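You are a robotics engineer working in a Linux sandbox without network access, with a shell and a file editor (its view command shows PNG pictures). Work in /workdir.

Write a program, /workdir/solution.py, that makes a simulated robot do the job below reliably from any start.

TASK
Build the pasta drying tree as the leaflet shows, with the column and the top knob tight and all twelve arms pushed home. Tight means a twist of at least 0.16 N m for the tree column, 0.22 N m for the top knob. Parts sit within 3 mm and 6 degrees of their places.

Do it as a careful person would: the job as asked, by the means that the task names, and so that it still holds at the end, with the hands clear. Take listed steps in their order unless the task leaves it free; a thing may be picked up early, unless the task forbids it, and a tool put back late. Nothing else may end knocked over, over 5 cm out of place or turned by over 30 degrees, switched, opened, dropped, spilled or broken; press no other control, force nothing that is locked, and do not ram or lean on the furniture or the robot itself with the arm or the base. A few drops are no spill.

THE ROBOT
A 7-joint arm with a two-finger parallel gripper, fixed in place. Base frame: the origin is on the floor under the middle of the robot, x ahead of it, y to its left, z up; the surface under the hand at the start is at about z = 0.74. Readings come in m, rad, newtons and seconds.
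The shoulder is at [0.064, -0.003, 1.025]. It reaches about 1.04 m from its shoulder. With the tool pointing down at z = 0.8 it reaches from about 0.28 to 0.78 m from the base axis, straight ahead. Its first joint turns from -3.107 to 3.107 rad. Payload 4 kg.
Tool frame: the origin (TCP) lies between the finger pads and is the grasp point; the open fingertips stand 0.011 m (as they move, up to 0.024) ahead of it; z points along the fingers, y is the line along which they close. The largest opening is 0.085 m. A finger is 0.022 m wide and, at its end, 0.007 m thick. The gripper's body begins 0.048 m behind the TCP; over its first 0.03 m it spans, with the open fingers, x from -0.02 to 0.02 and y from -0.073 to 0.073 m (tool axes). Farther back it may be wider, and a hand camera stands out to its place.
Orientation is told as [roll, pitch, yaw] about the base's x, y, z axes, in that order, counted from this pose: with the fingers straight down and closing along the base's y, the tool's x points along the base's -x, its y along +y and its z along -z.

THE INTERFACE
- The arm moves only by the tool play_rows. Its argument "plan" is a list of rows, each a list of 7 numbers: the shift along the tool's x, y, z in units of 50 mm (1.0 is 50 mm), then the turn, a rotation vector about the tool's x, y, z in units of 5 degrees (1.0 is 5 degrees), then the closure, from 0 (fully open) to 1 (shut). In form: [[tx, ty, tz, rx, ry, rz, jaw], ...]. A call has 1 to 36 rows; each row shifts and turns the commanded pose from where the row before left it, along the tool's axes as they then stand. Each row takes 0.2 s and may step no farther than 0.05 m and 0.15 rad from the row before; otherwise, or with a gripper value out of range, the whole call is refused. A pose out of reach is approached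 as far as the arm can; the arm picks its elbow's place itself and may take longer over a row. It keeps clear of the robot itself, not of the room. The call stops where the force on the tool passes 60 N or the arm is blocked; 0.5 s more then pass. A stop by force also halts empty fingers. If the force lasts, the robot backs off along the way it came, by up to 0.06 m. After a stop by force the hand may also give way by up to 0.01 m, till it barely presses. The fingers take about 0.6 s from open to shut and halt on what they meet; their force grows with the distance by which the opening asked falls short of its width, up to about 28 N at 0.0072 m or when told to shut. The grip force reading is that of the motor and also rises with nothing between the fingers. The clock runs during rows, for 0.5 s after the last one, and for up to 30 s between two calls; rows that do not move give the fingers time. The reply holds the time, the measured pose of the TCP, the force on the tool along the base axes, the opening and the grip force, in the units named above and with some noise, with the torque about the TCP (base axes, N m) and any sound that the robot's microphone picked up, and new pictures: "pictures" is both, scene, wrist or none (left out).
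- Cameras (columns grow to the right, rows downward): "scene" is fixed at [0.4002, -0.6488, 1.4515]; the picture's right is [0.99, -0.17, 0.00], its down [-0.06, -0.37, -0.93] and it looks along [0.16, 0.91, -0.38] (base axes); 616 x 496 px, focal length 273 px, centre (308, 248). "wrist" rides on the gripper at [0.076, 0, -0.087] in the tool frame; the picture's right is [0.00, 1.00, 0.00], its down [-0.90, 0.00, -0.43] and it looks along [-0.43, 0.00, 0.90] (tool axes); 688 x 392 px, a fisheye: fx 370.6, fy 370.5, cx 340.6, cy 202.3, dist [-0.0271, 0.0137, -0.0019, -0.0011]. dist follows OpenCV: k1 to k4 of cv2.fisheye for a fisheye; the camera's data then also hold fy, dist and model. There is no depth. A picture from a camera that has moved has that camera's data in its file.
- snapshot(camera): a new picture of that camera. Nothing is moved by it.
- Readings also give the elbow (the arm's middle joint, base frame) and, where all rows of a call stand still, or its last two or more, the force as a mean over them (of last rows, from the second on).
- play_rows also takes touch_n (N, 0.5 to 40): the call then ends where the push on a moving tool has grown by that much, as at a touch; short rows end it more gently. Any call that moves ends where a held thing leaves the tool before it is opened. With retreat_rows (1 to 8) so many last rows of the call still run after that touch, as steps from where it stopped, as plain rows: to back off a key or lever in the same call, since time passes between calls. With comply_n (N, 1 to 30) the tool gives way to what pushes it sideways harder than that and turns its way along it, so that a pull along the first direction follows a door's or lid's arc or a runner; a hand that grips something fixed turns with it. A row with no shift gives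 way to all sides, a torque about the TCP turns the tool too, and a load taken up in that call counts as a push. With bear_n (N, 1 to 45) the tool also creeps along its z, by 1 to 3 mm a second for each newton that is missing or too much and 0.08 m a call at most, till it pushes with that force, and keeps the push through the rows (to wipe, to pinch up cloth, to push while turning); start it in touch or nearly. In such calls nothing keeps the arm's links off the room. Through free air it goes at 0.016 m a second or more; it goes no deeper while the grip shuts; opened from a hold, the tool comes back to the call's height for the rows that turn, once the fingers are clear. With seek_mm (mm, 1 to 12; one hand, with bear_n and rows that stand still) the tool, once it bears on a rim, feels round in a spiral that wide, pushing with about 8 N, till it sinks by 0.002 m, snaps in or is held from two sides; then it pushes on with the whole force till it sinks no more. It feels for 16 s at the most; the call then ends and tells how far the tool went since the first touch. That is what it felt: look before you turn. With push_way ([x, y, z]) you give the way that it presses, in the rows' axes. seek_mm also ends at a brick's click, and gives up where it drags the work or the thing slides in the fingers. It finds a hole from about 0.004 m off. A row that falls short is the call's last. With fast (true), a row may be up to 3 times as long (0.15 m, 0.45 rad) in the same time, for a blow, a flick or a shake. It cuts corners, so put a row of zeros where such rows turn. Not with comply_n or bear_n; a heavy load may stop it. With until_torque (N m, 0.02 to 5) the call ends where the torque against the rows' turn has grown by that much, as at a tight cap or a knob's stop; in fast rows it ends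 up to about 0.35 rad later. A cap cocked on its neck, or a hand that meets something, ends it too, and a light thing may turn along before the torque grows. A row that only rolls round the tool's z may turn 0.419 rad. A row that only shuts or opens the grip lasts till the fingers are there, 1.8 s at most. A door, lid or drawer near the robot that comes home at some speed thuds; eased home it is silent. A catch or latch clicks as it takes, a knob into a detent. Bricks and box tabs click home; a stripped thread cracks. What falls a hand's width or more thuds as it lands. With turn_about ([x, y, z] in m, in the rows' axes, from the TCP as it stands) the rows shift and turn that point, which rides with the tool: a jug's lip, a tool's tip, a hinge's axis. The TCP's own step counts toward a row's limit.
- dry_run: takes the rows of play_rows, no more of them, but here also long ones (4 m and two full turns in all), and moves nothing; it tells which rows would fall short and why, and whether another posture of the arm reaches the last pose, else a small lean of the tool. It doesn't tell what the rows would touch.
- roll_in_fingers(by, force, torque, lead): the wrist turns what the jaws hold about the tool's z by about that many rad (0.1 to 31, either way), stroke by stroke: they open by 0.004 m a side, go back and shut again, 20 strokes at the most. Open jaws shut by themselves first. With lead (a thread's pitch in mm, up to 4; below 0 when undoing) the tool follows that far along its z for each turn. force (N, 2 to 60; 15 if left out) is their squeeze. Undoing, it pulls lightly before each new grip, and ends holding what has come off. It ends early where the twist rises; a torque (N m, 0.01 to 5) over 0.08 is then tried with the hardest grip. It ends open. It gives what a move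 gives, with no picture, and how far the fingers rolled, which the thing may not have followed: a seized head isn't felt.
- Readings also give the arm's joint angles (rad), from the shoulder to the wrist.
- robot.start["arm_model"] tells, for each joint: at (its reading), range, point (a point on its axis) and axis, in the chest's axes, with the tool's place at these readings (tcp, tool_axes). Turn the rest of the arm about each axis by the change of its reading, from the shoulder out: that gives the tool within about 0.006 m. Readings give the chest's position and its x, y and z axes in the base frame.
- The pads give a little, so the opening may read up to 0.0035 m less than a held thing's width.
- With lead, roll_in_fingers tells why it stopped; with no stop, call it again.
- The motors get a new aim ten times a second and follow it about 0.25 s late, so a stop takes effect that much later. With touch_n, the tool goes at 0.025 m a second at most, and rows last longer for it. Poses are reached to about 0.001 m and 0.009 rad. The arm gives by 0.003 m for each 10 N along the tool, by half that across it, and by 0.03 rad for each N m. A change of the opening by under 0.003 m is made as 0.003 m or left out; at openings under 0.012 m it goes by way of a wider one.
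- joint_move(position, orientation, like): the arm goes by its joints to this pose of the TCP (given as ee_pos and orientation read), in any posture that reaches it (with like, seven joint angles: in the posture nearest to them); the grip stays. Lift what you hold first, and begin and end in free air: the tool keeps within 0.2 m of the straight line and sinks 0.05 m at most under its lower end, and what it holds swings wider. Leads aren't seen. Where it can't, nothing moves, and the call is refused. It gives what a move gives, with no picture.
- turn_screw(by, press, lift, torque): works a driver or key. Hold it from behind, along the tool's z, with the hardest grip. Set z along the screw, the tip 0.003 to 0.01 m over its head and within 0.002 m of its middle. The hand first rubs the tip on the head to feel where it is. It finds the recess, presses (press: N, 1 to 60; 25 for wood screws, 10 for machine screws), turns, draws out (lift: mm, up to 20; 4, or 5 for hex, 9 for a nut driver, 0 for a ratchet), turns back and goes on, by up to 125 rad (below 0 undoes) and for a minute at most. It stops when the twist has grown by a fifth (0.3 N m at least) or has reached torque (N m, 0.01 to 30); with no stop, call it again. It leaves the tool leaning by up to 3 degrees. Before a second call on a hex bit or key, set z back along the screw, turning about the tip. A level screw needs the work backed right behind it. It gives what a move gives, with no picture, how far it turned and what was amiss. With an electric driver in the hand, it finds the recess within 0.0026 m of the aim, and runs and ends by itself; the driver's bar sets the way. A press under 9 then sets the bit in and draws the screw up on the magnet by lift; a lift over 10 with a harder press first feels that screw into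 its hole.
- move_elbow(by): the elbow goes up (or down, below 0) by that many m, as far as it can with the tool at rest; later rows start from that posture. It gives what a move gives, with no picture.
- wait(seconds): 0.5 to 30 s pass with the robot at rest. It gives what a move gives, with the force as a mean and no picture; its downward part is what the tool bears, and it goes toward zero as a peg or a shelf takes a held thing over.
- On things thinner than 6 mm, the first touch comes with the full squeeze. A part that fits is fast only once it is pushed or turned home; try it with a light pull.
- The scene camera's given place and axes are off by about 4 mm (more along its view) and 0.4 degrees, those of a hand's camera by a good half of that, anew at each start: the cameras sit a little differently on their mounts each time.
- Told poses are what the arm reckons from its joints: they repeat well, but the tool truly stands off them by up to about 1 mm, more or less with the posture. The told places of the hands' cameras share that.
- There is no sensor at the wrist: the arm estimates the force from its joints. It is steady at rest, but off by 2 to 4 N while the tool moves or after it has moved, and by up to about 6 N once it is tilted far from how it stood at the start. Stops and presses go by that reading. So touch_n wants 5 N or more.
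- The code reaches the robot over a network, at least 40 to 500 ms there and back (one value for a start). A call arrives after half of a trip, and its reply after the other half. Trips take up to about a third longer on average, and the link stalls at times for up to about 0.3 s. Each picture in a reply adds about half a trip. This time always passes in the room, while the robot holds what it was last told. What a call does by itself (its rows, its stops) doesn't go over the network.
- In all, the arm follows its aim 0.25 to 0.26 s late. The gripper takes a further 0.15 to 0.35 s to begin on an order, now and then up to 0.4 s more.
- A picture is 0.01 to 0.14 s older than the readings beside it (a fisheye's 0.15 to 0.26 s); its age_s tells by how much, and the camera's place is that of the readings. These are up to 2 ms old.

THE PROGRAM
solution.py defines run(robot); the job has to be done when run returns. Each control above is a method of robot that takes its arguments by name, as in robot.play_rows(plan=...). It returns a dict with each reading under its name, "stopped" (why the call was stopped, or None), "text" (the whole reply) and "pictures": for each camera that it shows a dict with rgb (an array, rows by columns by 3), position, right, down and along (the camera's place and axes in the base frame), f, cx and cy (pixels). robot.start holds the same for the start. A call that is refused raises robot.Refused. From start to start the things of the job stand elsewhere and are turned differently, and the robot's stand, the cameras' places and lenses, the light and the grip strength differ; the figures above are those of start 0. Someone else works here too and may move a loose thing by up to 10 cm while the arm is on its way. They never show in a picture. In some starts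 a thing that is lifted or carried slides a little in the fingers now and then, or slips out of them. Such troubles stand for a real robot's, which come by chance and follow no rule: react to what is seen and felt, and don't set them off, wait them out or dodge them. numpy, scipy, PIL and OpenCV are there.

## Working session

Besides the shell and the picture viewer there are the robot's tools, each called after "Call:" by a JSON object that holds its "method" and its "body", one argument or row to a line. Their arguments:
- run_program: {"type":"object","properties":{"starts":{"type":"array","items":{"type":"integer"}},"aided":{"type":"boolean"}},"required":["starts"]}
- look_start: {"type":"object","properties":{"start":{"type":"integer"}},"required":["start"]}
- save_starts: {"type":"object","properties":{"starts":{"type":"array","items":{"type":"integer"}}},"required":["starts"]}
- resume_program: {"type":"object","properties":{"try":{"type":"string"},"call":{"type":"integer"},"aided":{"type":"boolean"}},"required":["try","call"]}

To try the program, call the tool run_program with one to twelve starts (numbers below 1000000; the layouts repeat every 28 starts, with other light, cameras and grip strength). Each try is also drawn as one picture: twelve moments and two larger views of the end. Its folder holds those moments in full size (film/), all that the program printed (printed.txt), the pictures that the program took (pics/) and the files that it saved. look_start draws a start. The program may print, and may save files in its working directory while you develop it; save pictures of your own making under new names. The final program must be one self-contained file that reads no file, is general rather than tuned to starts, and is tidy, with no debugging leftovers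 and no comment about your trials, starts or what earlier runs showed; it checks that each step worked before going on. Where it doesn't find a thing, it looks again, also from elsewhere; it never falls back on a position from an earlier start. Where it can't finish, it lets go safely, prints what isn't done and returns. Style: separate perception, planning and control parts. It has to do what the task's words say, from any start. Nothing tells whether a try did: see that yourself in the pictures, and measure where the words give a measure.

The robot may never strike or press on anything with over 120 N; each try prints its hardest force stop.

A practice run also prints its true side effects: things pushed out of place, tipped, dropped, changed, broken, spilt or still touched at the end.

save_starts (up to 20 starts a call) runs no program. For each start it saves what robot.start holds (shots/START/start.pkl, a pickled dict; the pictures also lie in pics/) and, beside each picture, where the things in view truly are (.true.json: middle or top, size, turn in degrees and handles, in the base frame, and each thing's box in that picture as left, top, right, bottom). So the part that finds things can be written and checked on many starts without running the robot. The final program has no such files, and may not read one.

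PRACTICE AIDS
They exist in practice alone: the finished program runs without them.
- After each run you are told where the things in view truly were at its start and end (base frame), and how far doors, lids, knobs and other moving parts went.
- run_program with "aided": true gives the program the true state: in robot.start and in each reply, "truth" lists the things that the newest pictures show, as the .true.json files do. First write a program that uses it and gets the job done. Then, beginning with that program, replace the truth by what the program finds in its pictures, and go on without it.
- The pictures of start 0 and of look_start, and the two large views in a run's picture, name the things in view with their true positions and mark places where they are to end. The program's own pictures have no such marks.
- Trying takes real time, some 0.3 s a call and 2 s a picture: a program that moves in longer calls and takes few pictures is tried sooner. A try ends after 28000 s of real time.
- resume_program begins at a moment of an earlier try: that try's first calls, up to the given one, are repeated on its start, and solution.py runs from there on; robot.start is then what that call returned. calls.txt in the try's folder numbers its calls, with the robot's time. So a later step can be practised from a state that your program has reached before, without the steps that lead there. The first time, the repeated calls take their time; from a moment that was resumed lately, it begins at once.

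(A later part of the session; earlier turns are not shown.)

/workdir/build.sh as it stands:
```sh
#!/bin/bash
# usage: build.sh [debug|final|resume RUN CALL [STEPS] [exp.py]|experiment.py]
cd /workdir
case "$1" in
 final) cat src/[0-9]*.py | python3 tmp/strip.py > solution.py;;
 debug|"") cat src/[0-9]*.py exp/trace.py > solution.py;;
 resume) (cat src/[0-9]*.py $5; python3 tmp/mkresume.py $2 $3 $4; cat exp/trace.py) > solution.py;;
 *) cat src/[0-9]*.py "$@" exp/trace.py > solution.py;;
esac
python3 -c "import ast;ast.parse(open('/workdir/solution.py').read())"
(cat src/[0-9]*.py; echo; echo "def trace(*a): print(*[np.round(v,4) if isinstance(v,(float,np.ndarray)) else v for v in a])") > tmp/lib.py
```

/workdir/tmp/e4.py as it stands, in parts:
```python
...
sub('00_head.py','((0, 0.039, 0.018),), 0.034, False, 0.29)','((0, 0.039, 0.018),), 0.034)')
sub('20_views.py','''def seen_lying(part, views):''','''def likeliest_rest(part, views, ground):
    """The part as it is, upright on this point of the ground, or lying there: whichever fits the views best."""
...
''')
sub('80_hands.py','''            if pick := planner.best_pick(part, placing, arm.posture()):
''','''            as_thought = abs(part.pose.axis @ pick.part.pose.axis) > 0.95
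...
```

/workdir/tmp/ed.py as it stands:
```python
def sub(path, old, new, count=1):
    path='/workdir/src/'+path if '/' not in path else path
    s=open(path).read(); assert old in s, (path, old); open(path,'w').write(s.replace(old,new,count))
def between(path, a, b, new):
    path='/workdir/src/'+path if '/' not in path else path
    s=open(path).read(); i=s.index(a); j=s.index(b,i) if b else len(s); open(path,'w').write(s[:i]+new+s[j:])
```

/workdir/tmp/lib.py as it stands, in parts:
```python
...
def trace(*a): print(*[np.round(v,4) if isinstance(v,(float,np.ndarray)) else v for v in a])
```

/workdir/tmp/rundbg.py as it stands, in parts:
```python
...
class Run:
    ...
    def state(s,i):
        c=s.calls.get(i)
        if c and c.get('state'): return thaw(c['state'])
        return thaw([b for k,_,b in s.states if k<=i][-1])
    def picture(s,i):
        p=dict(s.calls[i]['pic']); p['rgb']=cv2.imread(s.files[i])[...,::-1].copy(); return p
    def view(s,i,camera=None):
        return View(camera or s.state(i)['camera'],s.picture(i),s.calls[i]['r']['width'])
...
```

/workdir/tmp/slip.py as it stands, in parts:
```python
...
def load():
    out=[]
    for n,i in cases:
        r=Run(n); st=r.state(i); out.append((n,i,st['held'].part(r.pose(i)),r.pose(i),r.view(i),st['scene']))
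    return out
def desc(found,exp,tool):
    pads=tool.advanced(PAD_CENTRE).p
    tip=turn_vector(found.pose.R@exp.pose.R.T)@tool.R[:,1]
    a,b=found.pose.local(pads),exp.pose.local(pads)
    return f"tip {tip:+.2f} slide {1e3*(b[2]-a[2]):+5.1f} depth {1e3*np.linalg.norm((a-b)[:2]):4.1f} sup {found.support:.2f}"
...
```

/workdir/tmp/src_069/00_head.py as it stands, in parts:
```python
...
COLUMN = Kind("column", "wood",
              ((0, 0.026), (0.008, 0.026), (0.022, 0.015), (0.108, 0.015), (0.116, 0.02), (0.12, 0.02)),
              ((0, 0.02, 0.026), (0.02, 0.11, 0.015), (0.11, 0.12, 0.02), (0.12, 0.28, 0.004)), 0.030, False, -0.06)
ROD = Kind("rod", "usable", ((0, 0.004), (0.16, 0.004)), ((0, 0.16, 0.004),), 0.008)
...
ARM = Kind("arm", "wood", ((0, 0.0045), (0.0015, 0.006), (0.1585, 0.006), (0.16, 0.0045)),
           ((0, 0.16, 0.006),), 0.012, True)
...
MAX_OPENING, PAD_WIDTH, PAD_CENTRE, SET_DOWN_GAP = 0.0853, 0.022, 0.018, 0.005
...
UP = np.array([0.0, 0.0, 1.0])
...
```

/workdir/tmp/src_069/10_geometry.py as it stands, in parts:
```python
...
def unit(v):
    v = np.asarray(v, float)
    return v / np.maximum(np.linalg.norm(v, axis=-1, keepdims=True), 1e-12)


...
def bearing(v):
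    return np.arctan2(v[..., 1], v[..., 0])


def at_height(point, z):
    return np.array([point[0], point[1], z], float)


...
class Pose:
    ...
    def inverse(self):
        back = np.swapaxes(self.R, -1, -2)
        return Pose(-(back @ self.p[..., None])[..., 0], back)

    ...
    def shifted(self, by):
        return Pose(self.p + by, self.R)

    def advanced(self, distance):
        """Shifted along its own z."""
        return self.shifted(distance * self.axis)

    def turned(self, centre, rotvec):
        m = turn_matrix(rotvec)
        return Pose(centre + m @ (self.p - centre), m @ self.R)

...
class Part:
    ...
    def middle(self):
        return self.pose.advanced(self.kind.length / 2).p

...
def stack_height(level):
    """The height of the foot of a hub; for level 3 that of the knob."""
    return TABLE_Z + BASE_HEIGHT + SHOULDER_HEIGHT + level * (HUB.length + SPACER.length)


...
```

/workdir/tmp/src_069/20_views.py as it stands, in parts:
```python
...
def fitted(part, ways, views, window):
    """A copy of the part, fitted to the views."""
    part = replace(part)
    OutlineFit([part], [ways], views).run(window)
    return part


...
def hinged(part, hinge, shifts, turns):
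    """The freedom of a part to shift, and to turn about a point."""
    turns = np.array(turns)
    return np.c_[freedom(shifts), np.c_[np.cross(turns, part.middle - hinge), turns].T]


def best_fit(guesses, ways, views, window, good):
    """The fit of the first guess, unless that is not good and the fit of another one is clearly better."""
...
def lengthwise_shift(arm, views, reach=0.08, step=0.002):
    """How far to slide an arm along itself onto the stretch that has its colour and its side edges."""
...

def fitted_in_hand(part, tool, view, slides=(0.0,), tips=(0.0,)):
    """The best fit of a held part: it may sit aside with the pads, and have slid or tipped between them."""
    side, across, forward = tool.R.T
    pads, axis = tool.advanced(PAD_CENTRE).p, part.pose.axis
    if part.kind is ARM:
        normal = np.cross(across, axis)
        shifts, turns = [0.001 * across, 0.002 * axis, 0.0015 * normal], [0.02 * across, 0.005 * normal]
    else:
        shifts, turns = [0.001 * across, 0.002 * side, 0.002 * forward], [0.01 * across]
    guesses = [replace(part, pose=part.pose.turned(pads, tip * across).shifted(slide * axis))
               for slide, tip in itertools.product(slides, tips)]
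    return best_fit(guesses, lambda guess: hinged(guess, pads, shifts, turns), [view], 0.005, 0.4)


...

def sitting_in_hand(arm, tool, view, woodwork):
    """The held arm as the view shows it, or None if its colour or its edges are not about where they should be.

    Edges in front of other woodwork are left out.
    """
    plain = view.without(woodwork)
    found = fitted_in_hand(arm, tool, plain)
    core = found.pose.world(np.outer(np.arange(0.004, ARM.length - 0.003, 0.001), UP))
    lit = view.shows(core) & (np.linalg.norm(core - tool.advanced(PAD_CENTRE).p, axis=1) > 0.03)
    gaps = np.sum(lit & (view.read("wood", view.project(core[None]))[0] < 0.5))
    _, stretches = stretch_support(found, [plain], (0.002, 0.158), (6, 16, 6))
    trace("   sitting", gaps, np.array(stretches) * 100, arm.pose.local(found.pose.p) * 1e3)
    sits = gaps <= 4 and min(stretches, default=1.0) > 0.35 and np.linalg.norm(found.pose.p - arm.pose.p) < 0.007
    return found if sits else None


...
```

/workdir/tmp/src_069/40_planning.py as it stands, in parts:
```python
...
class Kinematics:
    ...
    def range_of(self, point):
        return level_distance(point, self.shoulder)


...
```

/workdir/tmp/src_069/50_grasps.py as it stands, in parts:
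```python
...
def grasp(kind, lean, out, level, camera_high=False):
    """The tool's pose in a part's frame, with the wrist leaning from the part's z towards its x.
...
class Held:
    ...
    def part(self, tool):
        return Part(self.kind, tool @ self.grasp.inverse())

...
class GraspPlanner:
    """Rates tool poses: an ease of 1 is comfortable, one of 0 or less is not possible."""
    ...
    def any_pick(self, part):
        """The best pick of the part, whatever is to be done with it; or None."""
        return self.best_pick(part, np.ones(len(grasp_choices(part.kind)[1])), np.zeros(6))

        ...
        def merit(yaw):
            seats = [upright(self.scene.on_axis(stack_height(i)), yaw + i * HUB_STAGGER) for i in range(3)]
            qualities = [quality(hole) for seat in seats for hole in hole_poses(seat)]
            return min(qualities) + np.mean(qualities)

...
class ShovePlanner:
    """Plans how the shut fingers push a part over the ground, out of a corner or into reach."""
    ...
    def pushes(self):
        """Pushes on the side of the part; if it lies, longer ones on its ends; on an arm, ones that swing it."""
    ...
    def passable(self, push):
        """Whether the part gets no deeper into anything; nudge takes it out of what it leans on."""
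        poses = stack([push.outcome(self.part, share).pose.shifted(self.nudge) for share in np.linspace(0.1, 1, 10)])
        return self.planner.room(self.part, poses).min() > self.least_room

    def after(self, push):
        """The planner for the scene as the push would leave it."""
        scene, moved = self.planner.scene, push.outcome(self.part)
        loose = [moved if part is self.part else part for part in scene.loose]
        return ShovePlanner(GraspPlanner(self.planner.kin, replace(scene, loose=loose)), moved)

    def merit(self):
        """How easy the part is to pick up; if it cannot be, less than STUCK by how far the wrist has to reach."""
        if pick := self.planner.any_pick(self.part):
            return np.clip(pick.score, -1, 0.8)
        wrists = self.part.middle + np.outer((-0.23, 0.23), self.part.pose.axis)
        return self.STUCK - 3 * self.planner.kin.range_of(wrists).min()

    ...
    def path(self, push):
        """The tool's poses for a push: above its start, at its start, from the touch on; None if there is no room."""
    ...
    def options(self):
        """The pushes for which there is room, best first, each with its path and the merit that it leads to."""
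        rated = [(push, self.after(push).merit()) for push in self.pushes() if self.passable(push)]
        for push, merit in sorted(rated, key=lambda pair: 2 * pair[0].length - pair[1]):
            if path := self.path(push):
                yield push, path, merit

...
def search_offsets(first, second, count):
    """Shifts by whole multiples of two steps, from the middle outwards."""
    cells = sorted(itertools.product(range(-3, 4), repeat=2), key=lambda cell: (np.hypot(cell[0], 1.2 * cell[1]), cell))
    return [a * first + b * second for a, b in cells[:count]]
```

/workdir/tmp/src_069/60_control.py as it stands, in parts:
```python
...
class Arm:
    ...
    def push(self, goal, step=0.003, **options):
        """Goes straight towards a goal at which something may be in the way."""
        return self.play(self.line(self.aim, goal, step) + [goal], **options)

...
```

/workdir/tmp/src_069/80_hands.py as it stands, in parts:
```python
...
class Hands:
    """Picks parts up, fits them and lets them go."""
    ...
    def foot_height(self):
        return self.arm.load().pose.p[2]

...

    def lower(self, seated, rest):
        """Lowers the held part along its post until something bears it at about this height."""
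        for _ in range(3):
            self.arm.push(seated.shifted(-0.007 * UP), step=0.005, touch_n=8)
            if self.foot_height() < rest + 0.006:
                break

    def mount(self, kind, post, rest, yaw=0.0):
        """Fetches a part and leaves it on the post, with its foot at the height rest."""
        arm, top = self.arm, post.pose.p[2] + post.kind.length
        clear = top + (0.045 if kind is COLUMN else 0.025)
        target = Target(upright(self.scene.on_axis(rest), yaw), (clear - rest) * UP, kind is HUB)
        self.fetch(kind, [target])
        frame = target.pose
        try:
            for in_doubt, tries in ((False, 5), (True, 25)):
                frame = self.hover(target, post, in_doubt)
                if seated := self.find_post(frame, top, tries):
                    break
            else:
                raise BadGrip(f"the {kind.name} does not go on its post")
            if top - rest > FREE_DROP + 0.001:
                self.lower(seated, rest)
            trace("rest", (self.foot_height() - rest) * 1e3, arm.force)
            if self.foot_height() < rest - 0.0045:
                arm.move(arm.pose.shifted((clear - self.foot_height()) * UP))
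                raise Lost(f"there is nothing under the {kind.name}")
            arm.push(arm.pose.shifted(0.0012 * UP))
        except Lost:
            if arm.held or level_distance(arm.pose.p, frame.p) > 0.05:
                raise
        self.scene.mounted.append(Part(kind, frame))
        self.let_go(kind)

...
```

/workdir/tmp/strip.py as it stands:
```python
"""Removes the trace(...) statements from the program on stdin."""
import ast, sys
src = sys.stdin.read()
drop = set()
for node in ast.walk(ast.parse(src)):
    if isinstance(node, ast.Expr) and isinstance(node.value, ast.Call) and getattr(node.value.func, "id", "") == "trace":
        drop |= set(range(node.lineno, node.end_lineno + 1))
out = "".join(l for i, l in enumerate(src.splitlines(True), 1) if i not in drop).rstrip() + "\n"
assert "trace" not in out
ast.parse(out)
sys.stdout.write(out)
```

```bash
cd /workdir; grep -H " rest " runs/06[0-9]*/trace.txt runs/05[6-9]*/trace.txt | awk '{ for(i=1;i<=NF;i++) if($i=="rest" && $(i+1)>8) print }'; cat exp/trace.py | head -80; cat tmp/mkresume.py
```

```text
runs/060_start30/trace.txt:[148 510s c58] rest 44.99 [-0.5  0.8  0. ]
runs/068_start36/trace.txt:[181 576s c82] rest 51.94 [1.8 1.9 0.4]
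runs/069_start614/trace.txt:[86 352s c50] rest 135.14 [-1.7 -2.  -3.2]


import os, pickle, io, sys, time as _time
np.set_printoptions(precision=4, suppress=True, linewidth=250)
_S = dict(robot=None, calls=0, time=0, truth=None, job=None, cpu=0.0, last=None)
class _P(pickle.Pickler):
    def persistent_id(s, o):
        if isinstance(o, type) and globals().get(o.__name__) is o and o.__module__ == Pose.__module__: return ('c', o.__name__)
        if isinstance(o, Kind) and globals().get(o.name.upper()) is o: return ('c', o.name.upper())
def _state():
    j = _S['job']
    if j is None: return None
    b = io.BytesIO(); e = j.eyes
    _P(b).dump(dict(scene=e.scene, camera=e.camera, kin=e.kin, bearings=e.bearings, held=e.arm.held, aim=e.arm.aim, closure=e.arm.closure, left=len(j.left), sweeps=e.sweeps))
    return b.getvalue()
def trace(*a):
    def f(v):
        if isinstance(v, (float, np.floating)): return f"{v:.2f}"
        if isinstance(v, np.ndarray): return str(np.round(v, 4 if v.size and np.abs(v).max() < 1.3 and a[0] in ('refit', 'tree', 'rolled') else 1))
        return str(v)[:600]
    with open('trace.txt', 'a') as o: o.write(f"[{_S['calls']} {_S['time']:.0f}s c{_S['cpu']:.0f}] " + ' '.join(map(f, a)) + '\n')
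    if a[0] in ('STEP', 'TROUBLE'):
        with open('states.pkl', 'ab') as o: pickle.dump((_S['calls'], str(a[1]), _state()), o)
class _Spy:
    def __init__(s, r): s.r = r; s.start = r.start; s.Refused = r.Refused
    def __getattr__(s, n):
        def call(**k):
            before = _state() if k.get('pictures') else None
            if _S['last'] is not None: _S['cpu'] += _time.process_time() - _S['last']
            r = getattr(s.r, n)(**k); _S['calls'] += 1; _S['time'] = r['time']
            if r.get('truth'): _S.setdefault('recent', []).append(r['truth'])
            odd = [l.split(';')[0] for l in r['text'].split('\n') if l.split(':')[0] not in ('stops so far','time','ee_pos','orientation','force','ft_torque','width','grip_force','joint angles','elbow','chest position','chest axes','truth','mean force','joints allow a turn about the tool\'s z of') and not l.startswith('picture') and l.strip() and not (n == 'roll_in_fingers' and l.split(':')[0] in ('fingers rolled', 'strokes')) and not (n == 'move_elbow' and l.startswith('out of reach')) and 'torque grew' not in l and 'changed by as much' not in l]
            if odd: trace('   !', n, ' | '.join(odd))
            with open('calls.pkl', 'ab') as o:
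                pickle.dump(dict(n=n, i=_S['calls'], k={a: b for a, b in k.items() if a != 'plan'}, rows=len(k.get('plan', ())), r={a: b for a, b in r.items() if a != 'pictures'}, state=before, pic={a: b for a, b in r['pictures']['wrist'].items() if a != 'rgb'} if r.get('pictures') else None), o)
            _S['last'] = _time.process_time()
            return r
        return call
_init = Job.__init__
def _new(self, robot):
    st = None
    if '_RESUME' in globals():
        import base64, zlib
        class _U(pickle.Unpickler):
            def persistent_load(s, pid): return globals()[pid[1]]
        st = _U(io.BytesIO(zlib.decompress(base64.b64decode(_RESUME)))).load()
        Kinematics.__init__ = lambda k, start: k.__dict__.update(st['kin'].__dict__)
    _init(self, robot); _S['job'] = self
    if st:
        self.scene.__dict__.update(st['scene'].__dict__)
        self.eyes.camera, self.eyes.bearings, self.eyes.sweeps = st['camera'], st['bearings'], st['sweeps']
        self.arm.held, self.arm.aim, self.arm.closure = st['held'], st['aim'], st['closure']
        self.left = self.left[-st['left']:][:_STEPS]; _S['calls'] = _CALL
Job.__init__ = _new
_run = run
def run(robot):
    _run(_Spy(robot))
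import sys,pickle,glob,base64,zlib
d=sorted(glob.glob(f'/workdir/runs/{sys.argv[1]}*'))[0]; call=int(sys.argv[2]); out=[]
with open(d+'/states.pkl','rb') as h:
    try:
        while True: out.append(pickle.load(h))
    except EOFError: pass
c,name,b=[o for o in out if o[0]==call][0]
print('resume at',c,name,file=sys.stderr)
print(f"\n_RESUME={base64.b64encode(zlib.compress(b))!r}\n_CALL={call}\n_STEPS={int(sys.argv[3]) if len(sys.argv)>3 else 99}\n")
```

```bash
cd /workdir/tmp; cat > catch.py <<'E'
from rundbg import *
for n,i in (('060_start30',148),('068_start36',181),('069_start614',86)):
    r=Run(n); print(n)
    for k in range(i-7,i+3):
        c=r.calls[k]; print(k,c['n'],c['k'],c['rows'],np.array(c['r']['ee_pos']),c['r']['force'],c['r']['ft_torque'],c['r']['width'],str(c['r']['stopped'])[:60], np.round(c['r']['orientation'],3))
E
python3 catch.py; sed -n '/^\[73 /,/^\[90 /p' ../runs/069_start614/trace.txt
```

```text
060_start30
141 play_rows {} 6 [0.2738 0.3584 0.8264] [0.2, 1.8, -3.2] [-0.24, -0.18, -0.18] 0.0557 None [-0.004 -0.352 -0.527]
142 play_rows {} 19 [ 0.3581 -0.0792  1.0938] [0.0, -0.3, -1.7] [0.09, -0.17, -0.02] 0.0557 None [ 0.    -0.352 -1.464]
143 play_rows {'pictures': 'wrist'} 1 [ 0.3582 -0.0792  1.0938] [-0.1, -0.3, -1.6] [0.09, -0.2, -0.01] 0.0557 None [ 0.    -0.352 -1.464]
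144 play_rows {} 2 [ 0.3573 -0.0802  1.0746] [0.9, 1.3, 1.2] [-0.12, -0.09, -0.24] 0.0557 None [ 0.002 -0.351 -1.473]
145 play_rows {'touch_n': 6} 8 [ 0.3578 -0.0796  1.0555] [-0.3, 1.1, 0.9] [-0.26, -0.42, 0.03] 0.0557 None [ 0.002 -0.353 -1.473]
146 play_rows {'touch_n': 8} 13 [ 0.3578 -0.0795  1.0508] [-1.7, 0.1, 1.8] [-0.01, -0.41, 0.09] 0.0557 stopped in row 3: the force on the tool changed by as much a [ 0.002 -0.351 -1.473]
147 play_rows {'touch_n': 8} 12 [ 0.3577 -0.0795  1.0508] [2.5, 1.4, 2.2] [-0.23, 0.23, -0.28] 0.0557 stopped in row 2: the force on the tool changed by as much a [ 0.002 -0.353 -1.473]
148 play_rows {'touch_n': 8} 12 [ 0.3578 -0.0794  1.0508] [-0.5, 0.8, 0.0] [-0.26, -0.24, -0.19] 0.0557 stopped in row 3: the force on the tool changed by as much a [ 0.002 -0.353 -1.473]
149 play_rows {} 2 [ 0.3579 -0.0794  1.0518] [1.3, 1.2, -1.2] [-0.27, -0.05, -0.27] 0.0557 None [ 0.002 -0.353 -1.473]
150 play_rows {} 1 [ 0.358  -0.0785  1.0518] [0.9, 1.8, 0.9] [-0.29, -0.04, -0.24] 0.0777 None [ 0.    -0.358 -1.468]
068_start36
174 play_rows {} 6 [0.3116 0.261  0.8269] [2.3, 0.0, -2.2] [-0.24, 0.06, -0.18] 0.0564 None [ 0.004 -0.651 -1.05 ]
175 play_rows {} 18 [ 0.4647 -0.1208  1.0977] [1.0, 2.3, -0.3] [-0.28, -0.08, 0.02] 0.0559 None [-0.004 -0.656 -1.607]
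176 play_rows {'pictures': 'wrist'} 1 [ 0.4648 -0.1207  1.0976] [1.0, 2.3, -0.3] [-0.28, -0.08, 0.02] 0.0559 None [-0.004 -0.656 -1.607]
177 play_rows {} 3 [ 0.4645 -0.1224  1.0744] [0.5, 1.1, 0.1] [-0.12, -0.07, -0.05] 0.0559 None [-0.002 -0.545 -1.609]
178 play_rows {'touch_n': 6} 8 [ 0.4641 -0.1227  1.0576] [2.0, 0.5, 2.5] [-0.09, 0.21, -0.19] 0.0559 stopped in row 8: the force on the tool changed by as much a [ 0.001 -0.552 -1.613]
179 play_rows {'touch_n': 8} 13 [ 0.4645 -0.1228  1.057 ] [2.3, 1.1, 1.2] [-0.22, 0.2, -0.23] 0.0559 stopped in row 3: the force on the tool changed by as much a [ 0.002 -0.557 -1.613]
180 play_rows {'touch_n': 8} 13 [ 0.4646 -0.123   1.0569] [1.8, 1.6, 0.8] [-0.26, 0.18, -0.22] 0.0559 stopped in row 3: the force on the tool changed by as much a [-0.002 -0.546 -1.611]
181 play_rows {'touch_n': 8} 13 [ 0.4647 -0.123   1.0567] [1.8, 1.9, 0.4] [-0.41, 0.2, -0.19] 0.0559 stopped in row 3: the force on the tool changed by as much a [-0.002 -0.545 -1.611]
182 play_rows {} 2 [ 0.4647 -0.123   1.0568] [2.1, 2.0, -2.0] [-0.35, 0.2, -0.19] 0.0559 None [-0.002 -0.545 -1.611]
183 play_rows {} 1 [ 0.4646 -0.1231  1.0579] [1.7, 1.0, 0.7] [-0.22, 0.15, -0.12] 0.078 None [-0.002 -0.545 -1.611]
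069_start614
79 play_rows {} 7 [0.1462 0.4141 0.8263] [-2.0, -0.9, -3.2] [-0.13, -0.57, 0.45] 0.0572 None [ 0.    -0.796 -0.525]
80 play_rows {} 14 [0.4065 0.3803 1.0952] [-3.7, 0.0, -1.0] [-0.19, -0.55, 0.17] 0.0572 None [-0.002 -0.801 -0.635]
81 play_rows {'pictures': 'wrist'} 1 [0.4064 0.3803 1.0953] [-3.7, 0.3, -1.1] [-0.21, -0.54, 0.14] 0.0572 None [-0.002 -0.801 -0.635]
82 play_rows {} 2 [0.4048 0.3799 1.0776] [-0.1, -2.3, -1.3] [0.14, -0.28, 0.41] 0.0572 None [-0.002 -0.8   -0.635]
83 play_rows {'touch_n': 6} 8 [0.4053 0.3798 1.0572] [-2.9, -4.8, 2.0] [0.08, -0.39, 0.48] 0.0572 None [-0.004 -0.802 -0.635]
84 play_rows {'touch_n': 8} 32 [0.4057 0.3791 1.0515] [-2.6, -2.5, 0.3] [-0.12, -0.4, 0.17] 0.0572 stopped in row 4: the force on the tool changed by as much a [-0.004 -0.801 -0.637]
85 play_rows {'touch_n': 8} 31 [0.4056 0.379  1.0514] [-2.3, -2.9, 0.3] [-0.11, -0.39, 0.09] 0.0572 stopped in row 3: the force on the tool changed by as much a [ 0.002 -0.803 -0.642]
86 play_rows {'touch_n': 8} 31 [0.4054 0.3787 1.0473] [-1.7, -2.0, -3.2] [-0.04, -0.32, 0.09] 0.0572 stopped in row 3: the force on the tool changed by as much a [ 0.012 -0.794 -0.642]
87 play_rows {} 2 [0.4056 0.379  1.0505] [0.4, -2.5, -4.1] [-0.18, -0.48, -0.01] 0.0572 None [ 0.    -0.796 -0.637]
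88 play_rows {} 1 [0.4044 0.3799 1.0504] [-0.5, 0.1, -0.9] [0.01, -0.45, 0.0] 0.0775 None [ 0.    -0.796 -0.637]
[73 323s c43]    sighted tree 0.92 [ 2.3 -1.3  0.3]
[73 323s c43]    sighted tree 0.91 [-0.9 -1.9  0.2]
[73 323s c43] tree [-1.3  2.   0. ] [0.4133 0.3743 0.74  ]
[73 323s c43] STEP fitting the bottom hub
[73 323s c43] pick hub 1.05 lean 0.80 [ 7.9  0.  25.8]
[75 334s c50]    sighted hub 0.62 [ 0.3  2.3 -0.6]
[75 334s c50] refit hub 1.00 [0.1483 0.24   0.    ] [0.153  0.4102 0.754 ]
[75 334s c50]    anew 1.05 78.00 lean 0.80 [ 7.9  0.  25.8]
[75 334s c50]    yaw -13.58 0.48 46.42
[81 345s c50] held hub 0.34 0.45 foot [0.1 0.8 3. ] tip 0.14 57.20
[81 345s c50]    sighted rod 0.82 [-0.2  0.8  0.8]
[83 349s c50] peck [0. 0. 0.] -14.89 [-2.9 -4.8  2. ]
[86 352s c50] rest 135.14 [-1.7 -2.  -3.2]
[88 355s c50]    ! play_rows heard: thud
[90 357s c50]    sighted hub 0.93 [-0.1  0.2 -0.7]
```

```bash
cd /workdir; cat > exp/catch.py <<'E'


def _lower(self, seated, rest):
    arm = self.arm
    top = stack_height(0) + ROD.length
    def at(depth):
        return seated.shifted((top - depth - rest) * UP)
    arm.push(at(0.030), step=0.005, touch_n=8)
    trace("first", (top - self.foot_height()) * 1e3, arm.force, arm.opening * 1e3)
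    caught = top - self.foot_height()
    if caught > 0.027:
        return _old_lower(self, seated, rest)
    for name, below, size in (("shift", 2.0, 0.0005), ("tilt", 0.0, 0.04), ("both", 0.02, 0.025)):
        for tilt in search_offsets(*size * np.eye(3)[:2], 9):
            start = at(caught - 0.003)
            start = start.turned((start @ arm.held.grasp.inverse()).p - below * UP, tilt)
            arm.push(start)
            f0 = arm.force
            arm.push(start.shifted(-0.010 * UP), step=0.005, touch_n=8)
            trace(name, tilt / size, (top - self.foot_height()) * 1e3, f0, arm.force, arm.opening * 1e3)
            arm.push(start)
    _old_lower(self, seated, rest)
_old_lower = Hands.lower
Hands.lower = _lower
E
./build.sh resume 069_start614 73 1 exp/catch.py; ls runs | tail -8; grep -n "STEP fitting the top hub" runs/068_start36/trace.txt runs/060_start30/trace.txt
```

```text
068_start501
068_start59
069_start610
069_start611
069_start612
069_start613
069_start614
069_start615
runs/068_start36/trace.txt:87:[168 552s c81] STEP fitting the top hub
runs/060_start30/trace.txt:73:[134 483s c57] STEP fitting the top hubresume at 73 fitting the bottom hub
```

Call:
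{"method": "resume_program", "body": {
  "try": "069_start614",
  "call": 73
}}

```text
start 614: the program ran to its end; ended at 468 s after 101 calls; force stops 0; side effects: none; picture: runs/070_start614/film.png
truly, at the start (base frame, m): marble base middle [0.414, 0.371, 0.759], turned -45.0 degrees; arm hub middle [-0.048, 0.627, 0.754], turned 151.0 degrees; tree spacer middle [0.377, 0.189, 0.75], turned -112.0 degrees; drying arm middle [0.108, 0.769, 0.746], turned 19.0 degrees; drying arm middle [0.414, 0.665, 0.746], turned -130.0 degrees; drying arm middle [0.228, 0.475, 0.746], turned -9.0 degrees; drying arm middle [0.175, 0.648, 0.752], turned -57.0 degrees; arm hub middle [0.066, 0.543, 0.754], turned 94.0 degrees; tree spacer middle [0.59, 0.034, 0.75], turned 6.0 degrees; drying arm middle [0.284, 0.303, 0.746], turned 153.0 degrees; drying arm middle [0.451, 0.542, 0.746], turned 109.0 degrees; drying arm middle [0.596, 0.3, 0.749], turned 81.0 degrees; drying arm middle [0.649, 0.224, 0.762], turned 53.0 degrees; arm hub middle [0.152, 0.409, 0.754], turned -134.0 degrees; tree spacer middle [0.512, 0.236, 0.75], turned -32.0 degrees; drying arm middle [0.701, -0.045, 0.746], turned -172.0 degrees
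truly, at the end (base frame, m): marble base middle [0.412, 0.373, 0.759], turned -47.0 degrees; arm hub middle [-0.048, 0.627, 0.754], turned 151.0 degrees; tree spacer middle [0.377, 0.189, 0.75], turned -112.0 degrees; drying arm middle [0.108, 0.769, 0.746], turned 19.0 degrees; drying arm middle [0.414, 0.665, 0.746], turned -130.0 degrees; drying arm middle [0.228, 0.475, 0.746], turned -9.0 degrees; drying arm middle [0.175, 0.648, 0.752], turned -57.0 degrees; arm hub middle [0.066, 0.543, 0.754], turned 94.0 degrees; tree spacer middle [0.59, 0.034, 0.75], turned 6.0 degrees; drying arm middle [0.284, 0.303, 0.746], turned 153.0 degrees; drying arm middle [0.451, 0.542, 0.746], turned 109.0 degrees; drying arm middle [0.596, 0.3, 0.749], turned 81.0 degrees; drying arm middle [0.649, 0.224, 0.762], turned 53.0 degrees; arm hub middle [0.412, 0.373, 0.898], turned -142.0 degrees; tree spacer middle [0.512, 0.236, 0.75], turned -32.0 degrees; drying arm middle [0.701, -0.045, 0.746], turned -172.0 degrees
The tree is built.
```

```bash
cd /workdir; cat runs/070_start614/trace.txt
```

```text
[73 0s c0] STEP fitting the bottom hub
[73 0s c0] pick hub 1.05 lean 0.80 [ 7.9  0.  25.8]
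[75 332s c0]    sighted hub 0.62 [ 0.3  2.4 -0.6]
[75 332s c0] refit hub 1.00 [0.1595 0.2587 0.    ] [0.153  0.4102 0.754 ]
[75 332s c0]    anew 1.05 78.00 lean 0.80 [ 7.9  0.  25.8]
[75 332s c0]    yaw -13.57 0.48 46.43
[81 344s c0] held hub 0.33 0.50 foot [-0.   1.7  3.3] tip 0.26 57.20
[81 344s c0]    sighted rod 0.83 [0.  0.6 0.7]
[83 347s c1] peck [0. 0. 0.] -15.27 [ 0.  -1.9 -0.7]
[84 348s c1] first 21.36 [-1.5 -1.5 -1.7] 57.20
[86 351s c1] shift [0. 0. 0.] 21.34 [-0.3 -3.  -2.1] [-2.2 -1.4 -0.8] 57.20
[89 354s c1] shift [-1.  0.  0.] 22.03 [-0.8 -1.6 -1.3] [-1.2 -2.6 -0.4] 57.20
[92 358s c1] shift [1. 0. 0.] 22.19 [ 0.4 -3.5 -1.7] [-1.  -0.4 -3.3] 57.20
[95 362s c1] shift [ 0. -1.  0.] 22.74 [-0.7 -2.9 -2.6] [ 0.1 -2.3  4.5] 57.20
[98 366s c1] shift [0. 1. 0.] 23.29 [-1.5 -0.5 -2.5] [-2.4 -0.8 -1.1] 57.20
[101 369s c1] shift [-1. -1. -0.] 22.30 [-0.4 -1.6 -0.8] [-1.9 -0.6 -0.8] 57.20
[104 373s c1] shift [-1.  1.  0.] 21.32 [-0.8 -3.  -1.2] [-1.  -1.  -1.9] 57.20
[107 376s c1] shift [ 1. -1.  0.] 24.03 [ 0.5 -1.5 -4.4] [-1.   0.  -1.9] 57.20
[110 380s c1] shift [1. 1. 0.] 25.51 [-0.5 -0.2 -2.1] [-2.6 -1.2  3.2] 57.20
[113 384s c1] tilt [0. 0. 0.] 25.08 [ 0.1 -2.6 -1.2] [ 0.5 -0.9  3.3] 57.20
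[116 388s c1] tilt [-1.  0.  0.] 20.69 [-0.9 -1.7 -2.3] [-0.4 -1.6 -0.4] 57.20
[119 391s c1] tilt [1. 0. 0.] 28.26 [-0.2 -0.8 -3.8] [0.5 0.8 2. ] 57.20
[122 395s c1] tilt [ 0. -1.  0.] 21.04 [-1.1 -1.4 -1.4] [-1.7 -1.8 -1.6] 57.20
[125 398s c1] tilt [0. 1. 0.] 28.37 [-2.2 -3.9 -2.5] [-0.9 -0.9 -0.3] 57.20
[128 402s c1] tilt [-1. -1. -0.] 17.50 [ 1.5 -4.9 -0.8] [-1.3 -2.6 -1.1] 57.20
[131 406s c1] tilt [-1.  1.  0.] 25.98 [-0.2 -4.1 -0.1] [-1.3 -1.6  0.2] 57.20
[134 410s c1] tilt [ 1. -1.  0.] 21.04 [ 2.8 -0.7 -3.8] [-0.5 -1.4 -0.8] 57.20
[137 413s c1] tilt [1. 1. 0.] 28.36 [-2.6 -2.2 -2. ] [-3.7  0.2 -2. ] 57.20
[140 417s c1] both [0. 0. 0.] 27.55 [-1.9 -2.9 -1.3] [ 1.9 -2.2  1.2] 57.20
[143 421s c1] both [-1.  0.  0.] 23.43 [-1.2 -2.4 -3.5] [-1.4 -2.  -2. ] 57.20
[146 425s c1] both [1. 0. 0.] 27.79 [-0.7 -0.3 -1.1] [ 0.8 -1.  -0.3] 57.20
[149 429s c1] both [ 0. -1.  0.] 23.91 [ 0.2 -1.9 -3.2] [-0.2 -2.  -1.6] 57.20
[152 432s c1] both [0. 1. 0.] 27.79 [-1.2 -1.9 -1.9] [-2.7 -0.8 -1.7] 57.20
[155 436s c1] both [-1. -1. -0.] 20.65 [-1.6 -1.8 -1.6] [-2.7 -1.6 -0.5] 57.20
[158 440s c1] both [-1.  1.  0.] 26.83 [-2.4 -2.8 -3. ] [-0.4 -3.4  1.6] 57.20
[161 444s c1] both [ 1. -1.  0.] 26.86 [ 2.3 -0.9 -2.3] [2.3 0.7 1.4] 57.20
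[164 448s c1] both [1. 1. 0.] 28.84 [-2.3 -1.8 -0.2] [-1.  -1.1 -1.4] 57.20
[168 459s c1] rest -0.77 [-1.9 -2.3 -1.6]
[172 464s c1]    sighted hub 0.65 [-0.6  1.7  0. ]
[172 464s c1]    sighted tree 0.76 [-0.4  1.3  0.1]
[172 464s c1]    yaw -1.36 0.50 38.64
```

```bash
cd /workdir/tmp; cat > e1.py <<'E'
from ed import *
between('80_hands.py','    def lower(self, seated, rest):','    def mount(self','''    def lower(self, seated, rest):
        """Lowers the held part along its post until something bears it at about this height.

        A part that is held aslant binds on the post; it is eased up and tried at other tilts.
        """
        arm, foot = self.arm, self.arm.held.part(seated).pose.p
        across = unit(at_height(seated.R[:, 1], 0))
        for tilt in search_offsets(0.04 * across, 0.03 * np.cross(UP, across), 11):
            tilted = seated.turned(foot, tilt)
            if tilt.any():
                trace("   binds", (self.foot_height() - rest) * 1e3, tilt * 100)
                arm.push(tilted.shifted((self.foot_height() + 0.003 - rest) * UP))
            for _ in range(2):
                arm.push(tilted.shifted(-0.007 * UP), step=0.005, touch_n=8)
                if self.foot_height() < rest + 0.006:
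                    return

''')
between('20_views.py','def fitted_in_hand(','def sitting_in_hand(','''def between_pads(part, tool, tipping):
    """The freedom of a held part: it may sit aside with the pads, and have slid or tipped between them."""
    side, across, forward = tool.R.T
    pads, axis = tool.advanced(PAD_CENTRE).p, part.pose.axis
    if part.kind is not ARM:
        return hinged(part, pads, [0.001 * across, 0.002 * side, 0.002 * forward], [tipping * across])
    normal = np.cross(across, axis)
    shifts = [0.001 * across, 0.002 * axis, (0.0014 + 0.008 * tipping) * normal]
    return hinged(part, pads, shifts, [tipping * across, 0.005 * normal])


def slipped(part, tool, slide, tip):
    """A held part after it has slid along its axis and tipped about the line between the pads."""
    pose = part.pose.turned(tool.advanced(PAD_CENTRE).p, tip * tool.R[:, 1])
    return replace(part, pose=pose.advanced(slide))


def arm_in_hand(arm, tool, view):
    """A held arm as the view shows it, however far it has slipped; a slide needs to be seen clearly."""
    guesses = [slipped(arm, tool, 0.0, tip) for tip in (0.0, -0.4, 0.4)]
    lines = [fitted(guess, between_pads(guess, tool, 0.2), [view], 0.005) for guess in guesses]
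    slid = [slipped(line, tool, lengthwise_shift(line, [view]), 0.0) for line in lines]
    return best_fit(lines + slid, lambda guess: between_pads(guess, tool, 0.1), [view], 0.004, 0.8)


def seen_in_hand(part, tool, view):
    """A held part as the view shows it; small changes in its distance are not believed."""
    if part.kind is ARM:
        return arm_in_hand(part, tool, view)
    reach, tips = (0.036, (0.0,)) if part.kind is COLUMN else (0.015, (0.0, -0.12, 0.12))
    guesses = [slipped(part, tool, -slide, tip) for slide in np.arange(0, reach, 0.007) for tip in tips]
    found = best_fit(guesses, lambda guess: between_pads(guess, tool, 0.01), [view], 0.005, 0.4)
    sight = unit(part.pose.advanced(0.012).p - view.pose.p)
    found.pose = found.pose.shifted(-sight * np.clip((found.pose.p - part.pose.p) @ sight, -0.002, 0.002))
    return found


''')
sub('20_views.py','    found = fitted_in_hand(arm, tool, plain)\n','    found = fitted(arm, between_pads(arm, tool, 0.02), [plain], 0.005)\n')
E
python3 e1.py; cd ..; ./build.sh; cd tmp; cat > slip2.py <<'E'
from slip import *
for n,i,exp,tool,v,sc in load():
    t=time.time(); f=seen_in_hand(exp,tool,v); print(n,i,desc(f,exp,tool),round(time.time()-t,2))
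E
python3 slip2.py; sed -n '/^\[110[0-9] /,/^\[116[0-9] /p' ../runs/069_start614/trace.txt | cut -c1-220 | head -60
```

```text
056_start24 319 tip -0.57 slide  +2.5 depth  1.5 sup 0.56 0.1
060_start34 342 tip -0.72 slide +84.0 depth  0.7 sup 0.95 0.08
069_start614 557 tip -0.12 slide  +7.9 depth  1.6 sup 0.91 0.08
059_start28 452 tip -0.01 slide  -0.1 depth  0.8 sup 0.47 0.1
060_start29 479 tip -0.00 slide  -0.1 depth  1.0 sup 0.89 0.05
060_start30 554 tip -0.02 slide  +0.6 depth  2.2 sup 0.76 0.1
060_start32 425 tip -0.00 slide  -1.1 depth  1.1 sup 0.84 0.05
060_start32 616 tip -0.03 slide  +0.6 depth  2.4 sup 0.69 0.1
060_start32 710 tip -0.01 slide  +0.3 depth  1.8 sup 0.63 0.1
066_start40 320 tip +0.02 slide  +0.6 depth  1.8 sup 0.86 0.05
068_start501 251 tip -0.01 slide  +0.1 depth  0.3 sup 0.99 0.05
068_start501 380 tip -0.13 slide  +0.1 depth  3.5 sup 0.98 0.05
068_start59 519 tip +0.00 slide  +3.1 depth  1.4 sup 0.43 0.08
069_start610 337 tip -0.01 slide  +0.4 depth  2.7 sup 0.81 0.05
069_start610 446 tip +0.00 slide  +0.2 depth  0.5 sup 0.41 0.1
069_start610 511 tip -0.00 slide  +0.4 depth  0.6 sup 0.71 0.11
069_start611 476 tip +0.18 slide  -8.9 depth  4.0 sup 0.41 0.1
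069_start614 974 tip +0.06 slide  -2.8 depth  2.1 sup 1.00 0.05
069_start615 539 tip -0.09 slide  -0.9 depth  4.7 sup 0.74 0.11
[1103 2503s c230]    sitting 0 [100. 100.] [-0.1  0.6 -0.1]
[1103 2503s c230] held arm 0.88 1.00 foot [-0.1  0.6  0.1] tip -0.04 11.60
[1105 2507s c231]    sitting 0 [ 92.8 100. ] [ 0.7 -0.2 -0.3]
[1105 2507s c231] held arm 0.87 0.94 foot [-0.3 -0.2 -0.7] tip -0.68 11.60
[1105 2507s c231]    sighted tree 0.93 [ 0.4  1.5 -0.4]
[1105 2507s c231]    hole 0.49 0.95 -1.50 1.60
[1107 2512s c231]    press 25.00 at 25.02 F [ 0.8  0.7 -1. ]
[1107 2512s c231] probe [0. 0. 0.]
[1108 2514s c231]    press 14.00 at 14.36 F [-1.6  0.4 -1.4]
[1109 2515s c231]    press 11.50 at 11.84 F [-2.9 -0.1 -1. ]
[1110 2516s c231]    press 7.00 at 7.31 F [-1.6 -0.2 -1.7]
[1111 2517s c231]    press 2.50 at 2.43 F [-0.9  0.5  0.1]
[1112 2518s c231]    press -2.50 at -1.59 F [-0.4  1.6 -0.1]
[1113 2520s c231]    press -6.50 at -3.06 F [5.3 1.5 0.2]
[1114 2521s c231]    press -3.56 at -1.90 F [ 3.2  0.4 -0.4]
[1115 2522s c231]    press -2.40 at -1.76 F [ 0.   0.3 -2. ]
[1118 2526s c231]    hanging 0.99 -0.88 3.41 0.45
[1118 2526s c231] pick arm -1.37 lean 2.17 [ 21.9   0.  131.2]
[1124 2544s c232] refit arm 0.99 [ 2.1  2.3 -6. ] [0.8571 0.2403 0.746 ]
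[1128 2552s c234] refit arm 1.00 [-0.2897 -0.2526  0.    ] [0.8568 0.2401 0.746 ]
[1128 2552s c234] shove [856.8 240.1 746. ] [787.7 310.4 765.9] [ 102.1 -123.2    0. ] 0.00 [-0.6  0.8  0.   0.7  0.6  0.5  0.4  0.3 -0.9]
[1137 2593s c251] shoved [-1.   0.9 -1.7] [-4.2 -1.4 -0.7]
[1139 2595s c251] TROUBLE there is no room to look from
[1140 2603s c251]    opens late
[1161 2637s c253]    sighted tree 0.76 [ 0.   1.6 -0.4]
```

```bash
cd /workdir/tmp; awk -F'[[ ]' '$2>=1139' ../runs/069_start614/trace.txt | grep -v "sighted\|hanging\|yaw" | cut -c1-200 | head -50; cat > sh1.py <<'E'
from rundbg import *
import time
r=Run('069_start614'); st=r.state(1128); sc=st['scene']; kin=st['kin']
print(kin.shoulder, sc.table.pose.p, sc.table.half, np.degrees(bearing(sc.table.pose.R[:,0])), sc.leaflet.pose.p, sc.base.pose.p)
for p in sc.loose: print(p.kind.name,p.middle,p.pose.axis,p.support, kin.range_of(p.middle))
part=min(sc.loose,key=lambda p:np.linalg.norm(p.middle-(0.857,0.24,0.746)))
pl=GraspPlanner(kin,sc); sp=ShovePlanner(pl,part)
print('now',sp.merit())
for push in sp.pushes():
    ok=sp.passable(push)
    a=sp.after(push)
    pk=a.planner.any_pick(a.part) if ok else None
    print(np.round(push.way,2),push.length,round(push.turn,2),ok, a.part.middle.round(3), round(float(kin.range_of(a.part.middle)),3), ok and round(a.merit(),2), pk and round(pk.score,2), ok and bool(sp.path(push)))
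E
python3 sh1.py
```

```text
[1139 2595s c251] TROUBLE there is no room to look from
[1140 2603s c251]    opens late
[1161 2637s c253] tree [0.3585 0.0012 0.    ] [0.4377 0.4052 0.74  ]
[1161 2637s c253] stock a0.73
[1169 2653s c257] TROUBLE there is no room to look from
[1177 2667s c260] TROUBLE there is no room to look from
[1197 2702s c263] tree [-0.6662 -0.5372  0.    ] [0.4373 0.4043 0.74  ]
[1197 2702s c263] stock a0.73
[1205 2717s c266] TROUBLE there is no room to look from
[1213 2731s c269] TROUBLE there is no room to look from
[0.06   0.     1.0247] [0.5045 0.4636 0.74  ] [0.354 0.702 0.   ] 44.598503028904645 [0.842  0.3554 0.8813] [0.4374 0.4052 0.74  ]
arm [0.8571 0.2403 0.746 ] [-0.6417  0.767   0.    ] 0.9907078073833808 0.8325737235810207
now -4.315208598099952
[-0.64  0.77  0.  ] 0.03 0.0 True [0.838 0.263 0.746] 0.821 -4.31 None True
[-0.64  0.77  0.  ] 0.06 0.0 True [0.819 0.286 0.746] 0.811 -4.3 None True
[-0.64  0.77  0.  ] 0.09 0.0 True [0.799 0.309 0.746] 0.801 -4.3 None True
[-0.64  0.77  0.  ] 0.12 0.0 True [0.78  0.332 0.746] 0.793 -4.3 None True
[-0.64  0.77  0.  ] 0.16 0.0 True [0.754 0.363 0.746] 0.784 -4.3 None True
[-0.64  0.77  0.  ] 0.21 0.0 True [0.722 0.401 0.746] 0.775 -4.32 None True
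[-0.77 -0.64  0.  ] 0.03 0.0 True [0.834 0.221 0.746] 0.805 0.67 0.67 False
[-0.77 -0.64  0.  ] 0.06 0.0 True [0.811 0.202 0.746] 0.778 0.8 1.01 False
[-0.77 -0.64  0.  ] 0.09 0.0 False [0.788 0.183 0.746] 0.751 False None False
[-0.77 -0.64  0.  ] 0.03 -0.31 False [0.845 0.235 0.746] 0.82 False None False
[-0.77 -0.64  0.  ] 0.05 -0.52 False [0.836 0.234 0.746] 0.811 False None False
[-0.77 -0.64  0.  ] 0.08 -0.82 False [0.823 0.235 0.746] 0.799 False None False
[-0.77 -0.64  0.  ] 0.03 0.31 False [0.85  0.229 0.746] 0.823 False None False
[-0.77 -0.64  0.  ] 0.05 0.52 False [0.847 0.221 0.746] 0.818 False None False
[-0.77 -0.64  0.  ] 0.08 0.82 False [0.846 0.208 0.746] 0.813 False None False
[ 0.64 -0.77  0.  ] 0.03 0.0 True [0.876 0.217 0.746] 0.845 -4.33 None True
[ 0.64 -0.77  0.  ] 0.06 0.0 True [0.896 0.194 0.746] 0.858 -4.34 None True
[ 0.64 -0.77  0.  ] 0.09 0.0 True [0.915 0.171 0.746] 0.872 -4.36 None True
[ 0.64 -0.77  0.  ] 0.12 0.0 True [0.934 0.148 0.746] 0.887 -4.39 None True
[ 0.64 -0.77  0.  ] 0.16 0.0 True [0.96  0.118 0.746] 0.907 -4.42 None True
[ 0.64 -0.77  0.  ] 0.21 0.0 True [0.992 0.079 0.746] 0.935 -4.47 None True
[0.77 0.64 0.  ] 0.03 0.0 False [0.88  0.26  0.746] 0.86 False None False
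[0.77 0.64 0.  ] 0.06 0.0 False [0.903 0.279 0.746] 0.888 False None False
[0.77 0.64 0.  ] 0.09 0.0 False [0.926 0.298 0.746] 0.916 False None False
[0.77 0.64 0.  ] 0.03 0.31 False [0.864 0.251 0.746] 0.843 False None False
[0.77 0.64 0.  ] 0.05 0.52 False [0.867 0.26  0.746] 0.848 False None False
[0.77 0.64 0.  ] 0.08 0.82 False [0.868 0.273 0.746] 0.853 False None False
[0.77 0.64 0.  ] 0.03 -0.31 False [0.869 0.245 0.746] 0.846 False None False
[0.77 0.64 0.  ] 0.05 -0.52 False [0.878 0.247 0.746] 0.854 False None False
[0.77 0.64 0.  ] 0.08 -0.82 False [0.891 0.245 0.746] 0.866 False None False
```

```bash
cd /workdir/tmp; cat > sh2.py <<'E'
from rundbg import *
import time
r=Run('069_start614'); st=r.state(1128); sc=st['scene']; kin=st['kin']
part=min(sc.loose,key=lambda p:np.linalg.norm(p.middle-(0.857,0.24,0.746)))
pl=GraspPlanner(kin,sc); sp=ShovePlanner(pl,part)
for push,path,merit in sp.options():
    a=sp.after(push); b=next(a.options(),None)
    print(np.round(push.way,2),push.length,round(merit,2), b and (np.round(b[0].way,2),b[0].length,b[0].turn,round(b[2],2), a.after(b[0]).part.middle))
print([ (k.pose.p, np.degrees(bearing(k.pose.R[:,0]))) for k in sc.racks])
im=[r.picture(i)['rgb'][...,::-1] for i in (1124,1126,1128,1139) if i in r.pics]
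print([i for i in r.pics if 1118<=i<=1170])
cv2.imwrite('/workdir/tmp/o.png',np.vstack([np.hstack(im[:2]),np.hstack((im[2:]*2)[:2])]))
E
python3 sh2.py
```

```text
[-0.64  0.77  0.  ] 0.03 -4.31 (array([-0.64,  0.77,  0.  ]), 0.03, 0.0, np.float64(-4.3), array([0.8186, 0.2863, 0.746 ]))
[ 0.64 -0.77  0.  ] 0.03 -4.33 (array([-0.64,  0.77,  0.  ]), 0.03, 0.0, np.float64(-4.32), array([0.8571, 0.2403, 0.746 ]))
[-0.64  0.77  0.  ] 0.06 -4.3 (array([-0.64,  0.77,  0.  ]), 0.03, 0.0, np.float64(-4.3), array([0.7994, 0.3093, 0.746 ]))
[ 0.64 -0.77  0.  ] 0.06 -4.34 (array([-0.64,  0.77,  0.  ]), 0.03, 0.0, np.float64(-4.33), array([0.8764, 0.2173, 0.746 ]))
[-0.64  0.77  0.  ] 0.09 -4.3 (array([-0.64,  0.77,  0.  ]), 0.03, 0.0, np.float64(-4.3), array([0.7801, 0.3324, 0.746 ]))
[-0.64  0.77  0.  ] 0.12 -4.3 (array([ 0.64, -0.77,  0.  ]), 0.03, 0.0, np.float64(-4.3), array([0.7994, 0.3093, 0.746 ]))
[ 0.64 -0.77  0.  ] 0.09 -4.36 (array([-0.64,  0.77,  0.  ]), 0.03, 0.0, np.float64(-4.34), array([0.8956, 0.1943, 0.746 ]))
[-0.64  0.77  0.  ] 0.16 -4.3 (array([ 0.64, -0.77,  0.  ]), 0.03, 0.0, np.float64(-4.3), array([0.7737, 0.34  , 0.746 ]))
[ 0.64 -0.77  0.  ] 0.12 -4.39 (array([-0.64,  0.77,  0.  ]), 0.03, 0.0, np.float64(-4.36), array([0.9149, 0.1713, 0.746 ]))
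[-0.64  0.77  0.  ] 0.21 -4.32 (array([ 0.64, -0.77,  0.  ]), 0.03, 0.0, np.float64(-4.31), array([0.7416, 0.3784, 0.746 ]))
[ 0.64 -0.77  0.  ] 0.16 -4.42 (array([0.77, 0.64, 0.  ]), 0.03, np.float64(0.3090157215747628), np.float64(-0.33), array([0.967 , 0.1286, 0.746 ]))
[ 0.64 -0.77  0.  ] 0.21 -4.47 (array([-0.77, -0.64,  0.  ]), 0.03, 0.0, np.float64(-4.39), array([0.9689, 0.06  , 0.746 ]))
[(array([0.2129, 0.6311, 0.74  ]), np.float64(134.59850302890464)), (array([0.6998, 0.1843, 0.74  ]), np.float64(142.09850302890464))]
[1118, 1122, 1124, 1126, 1128, 1142, 1144, 1146, 1148, 1150, 1152, 1154, 1156, 1159, 1161, 1163, 1165, 1167, 1169]
```

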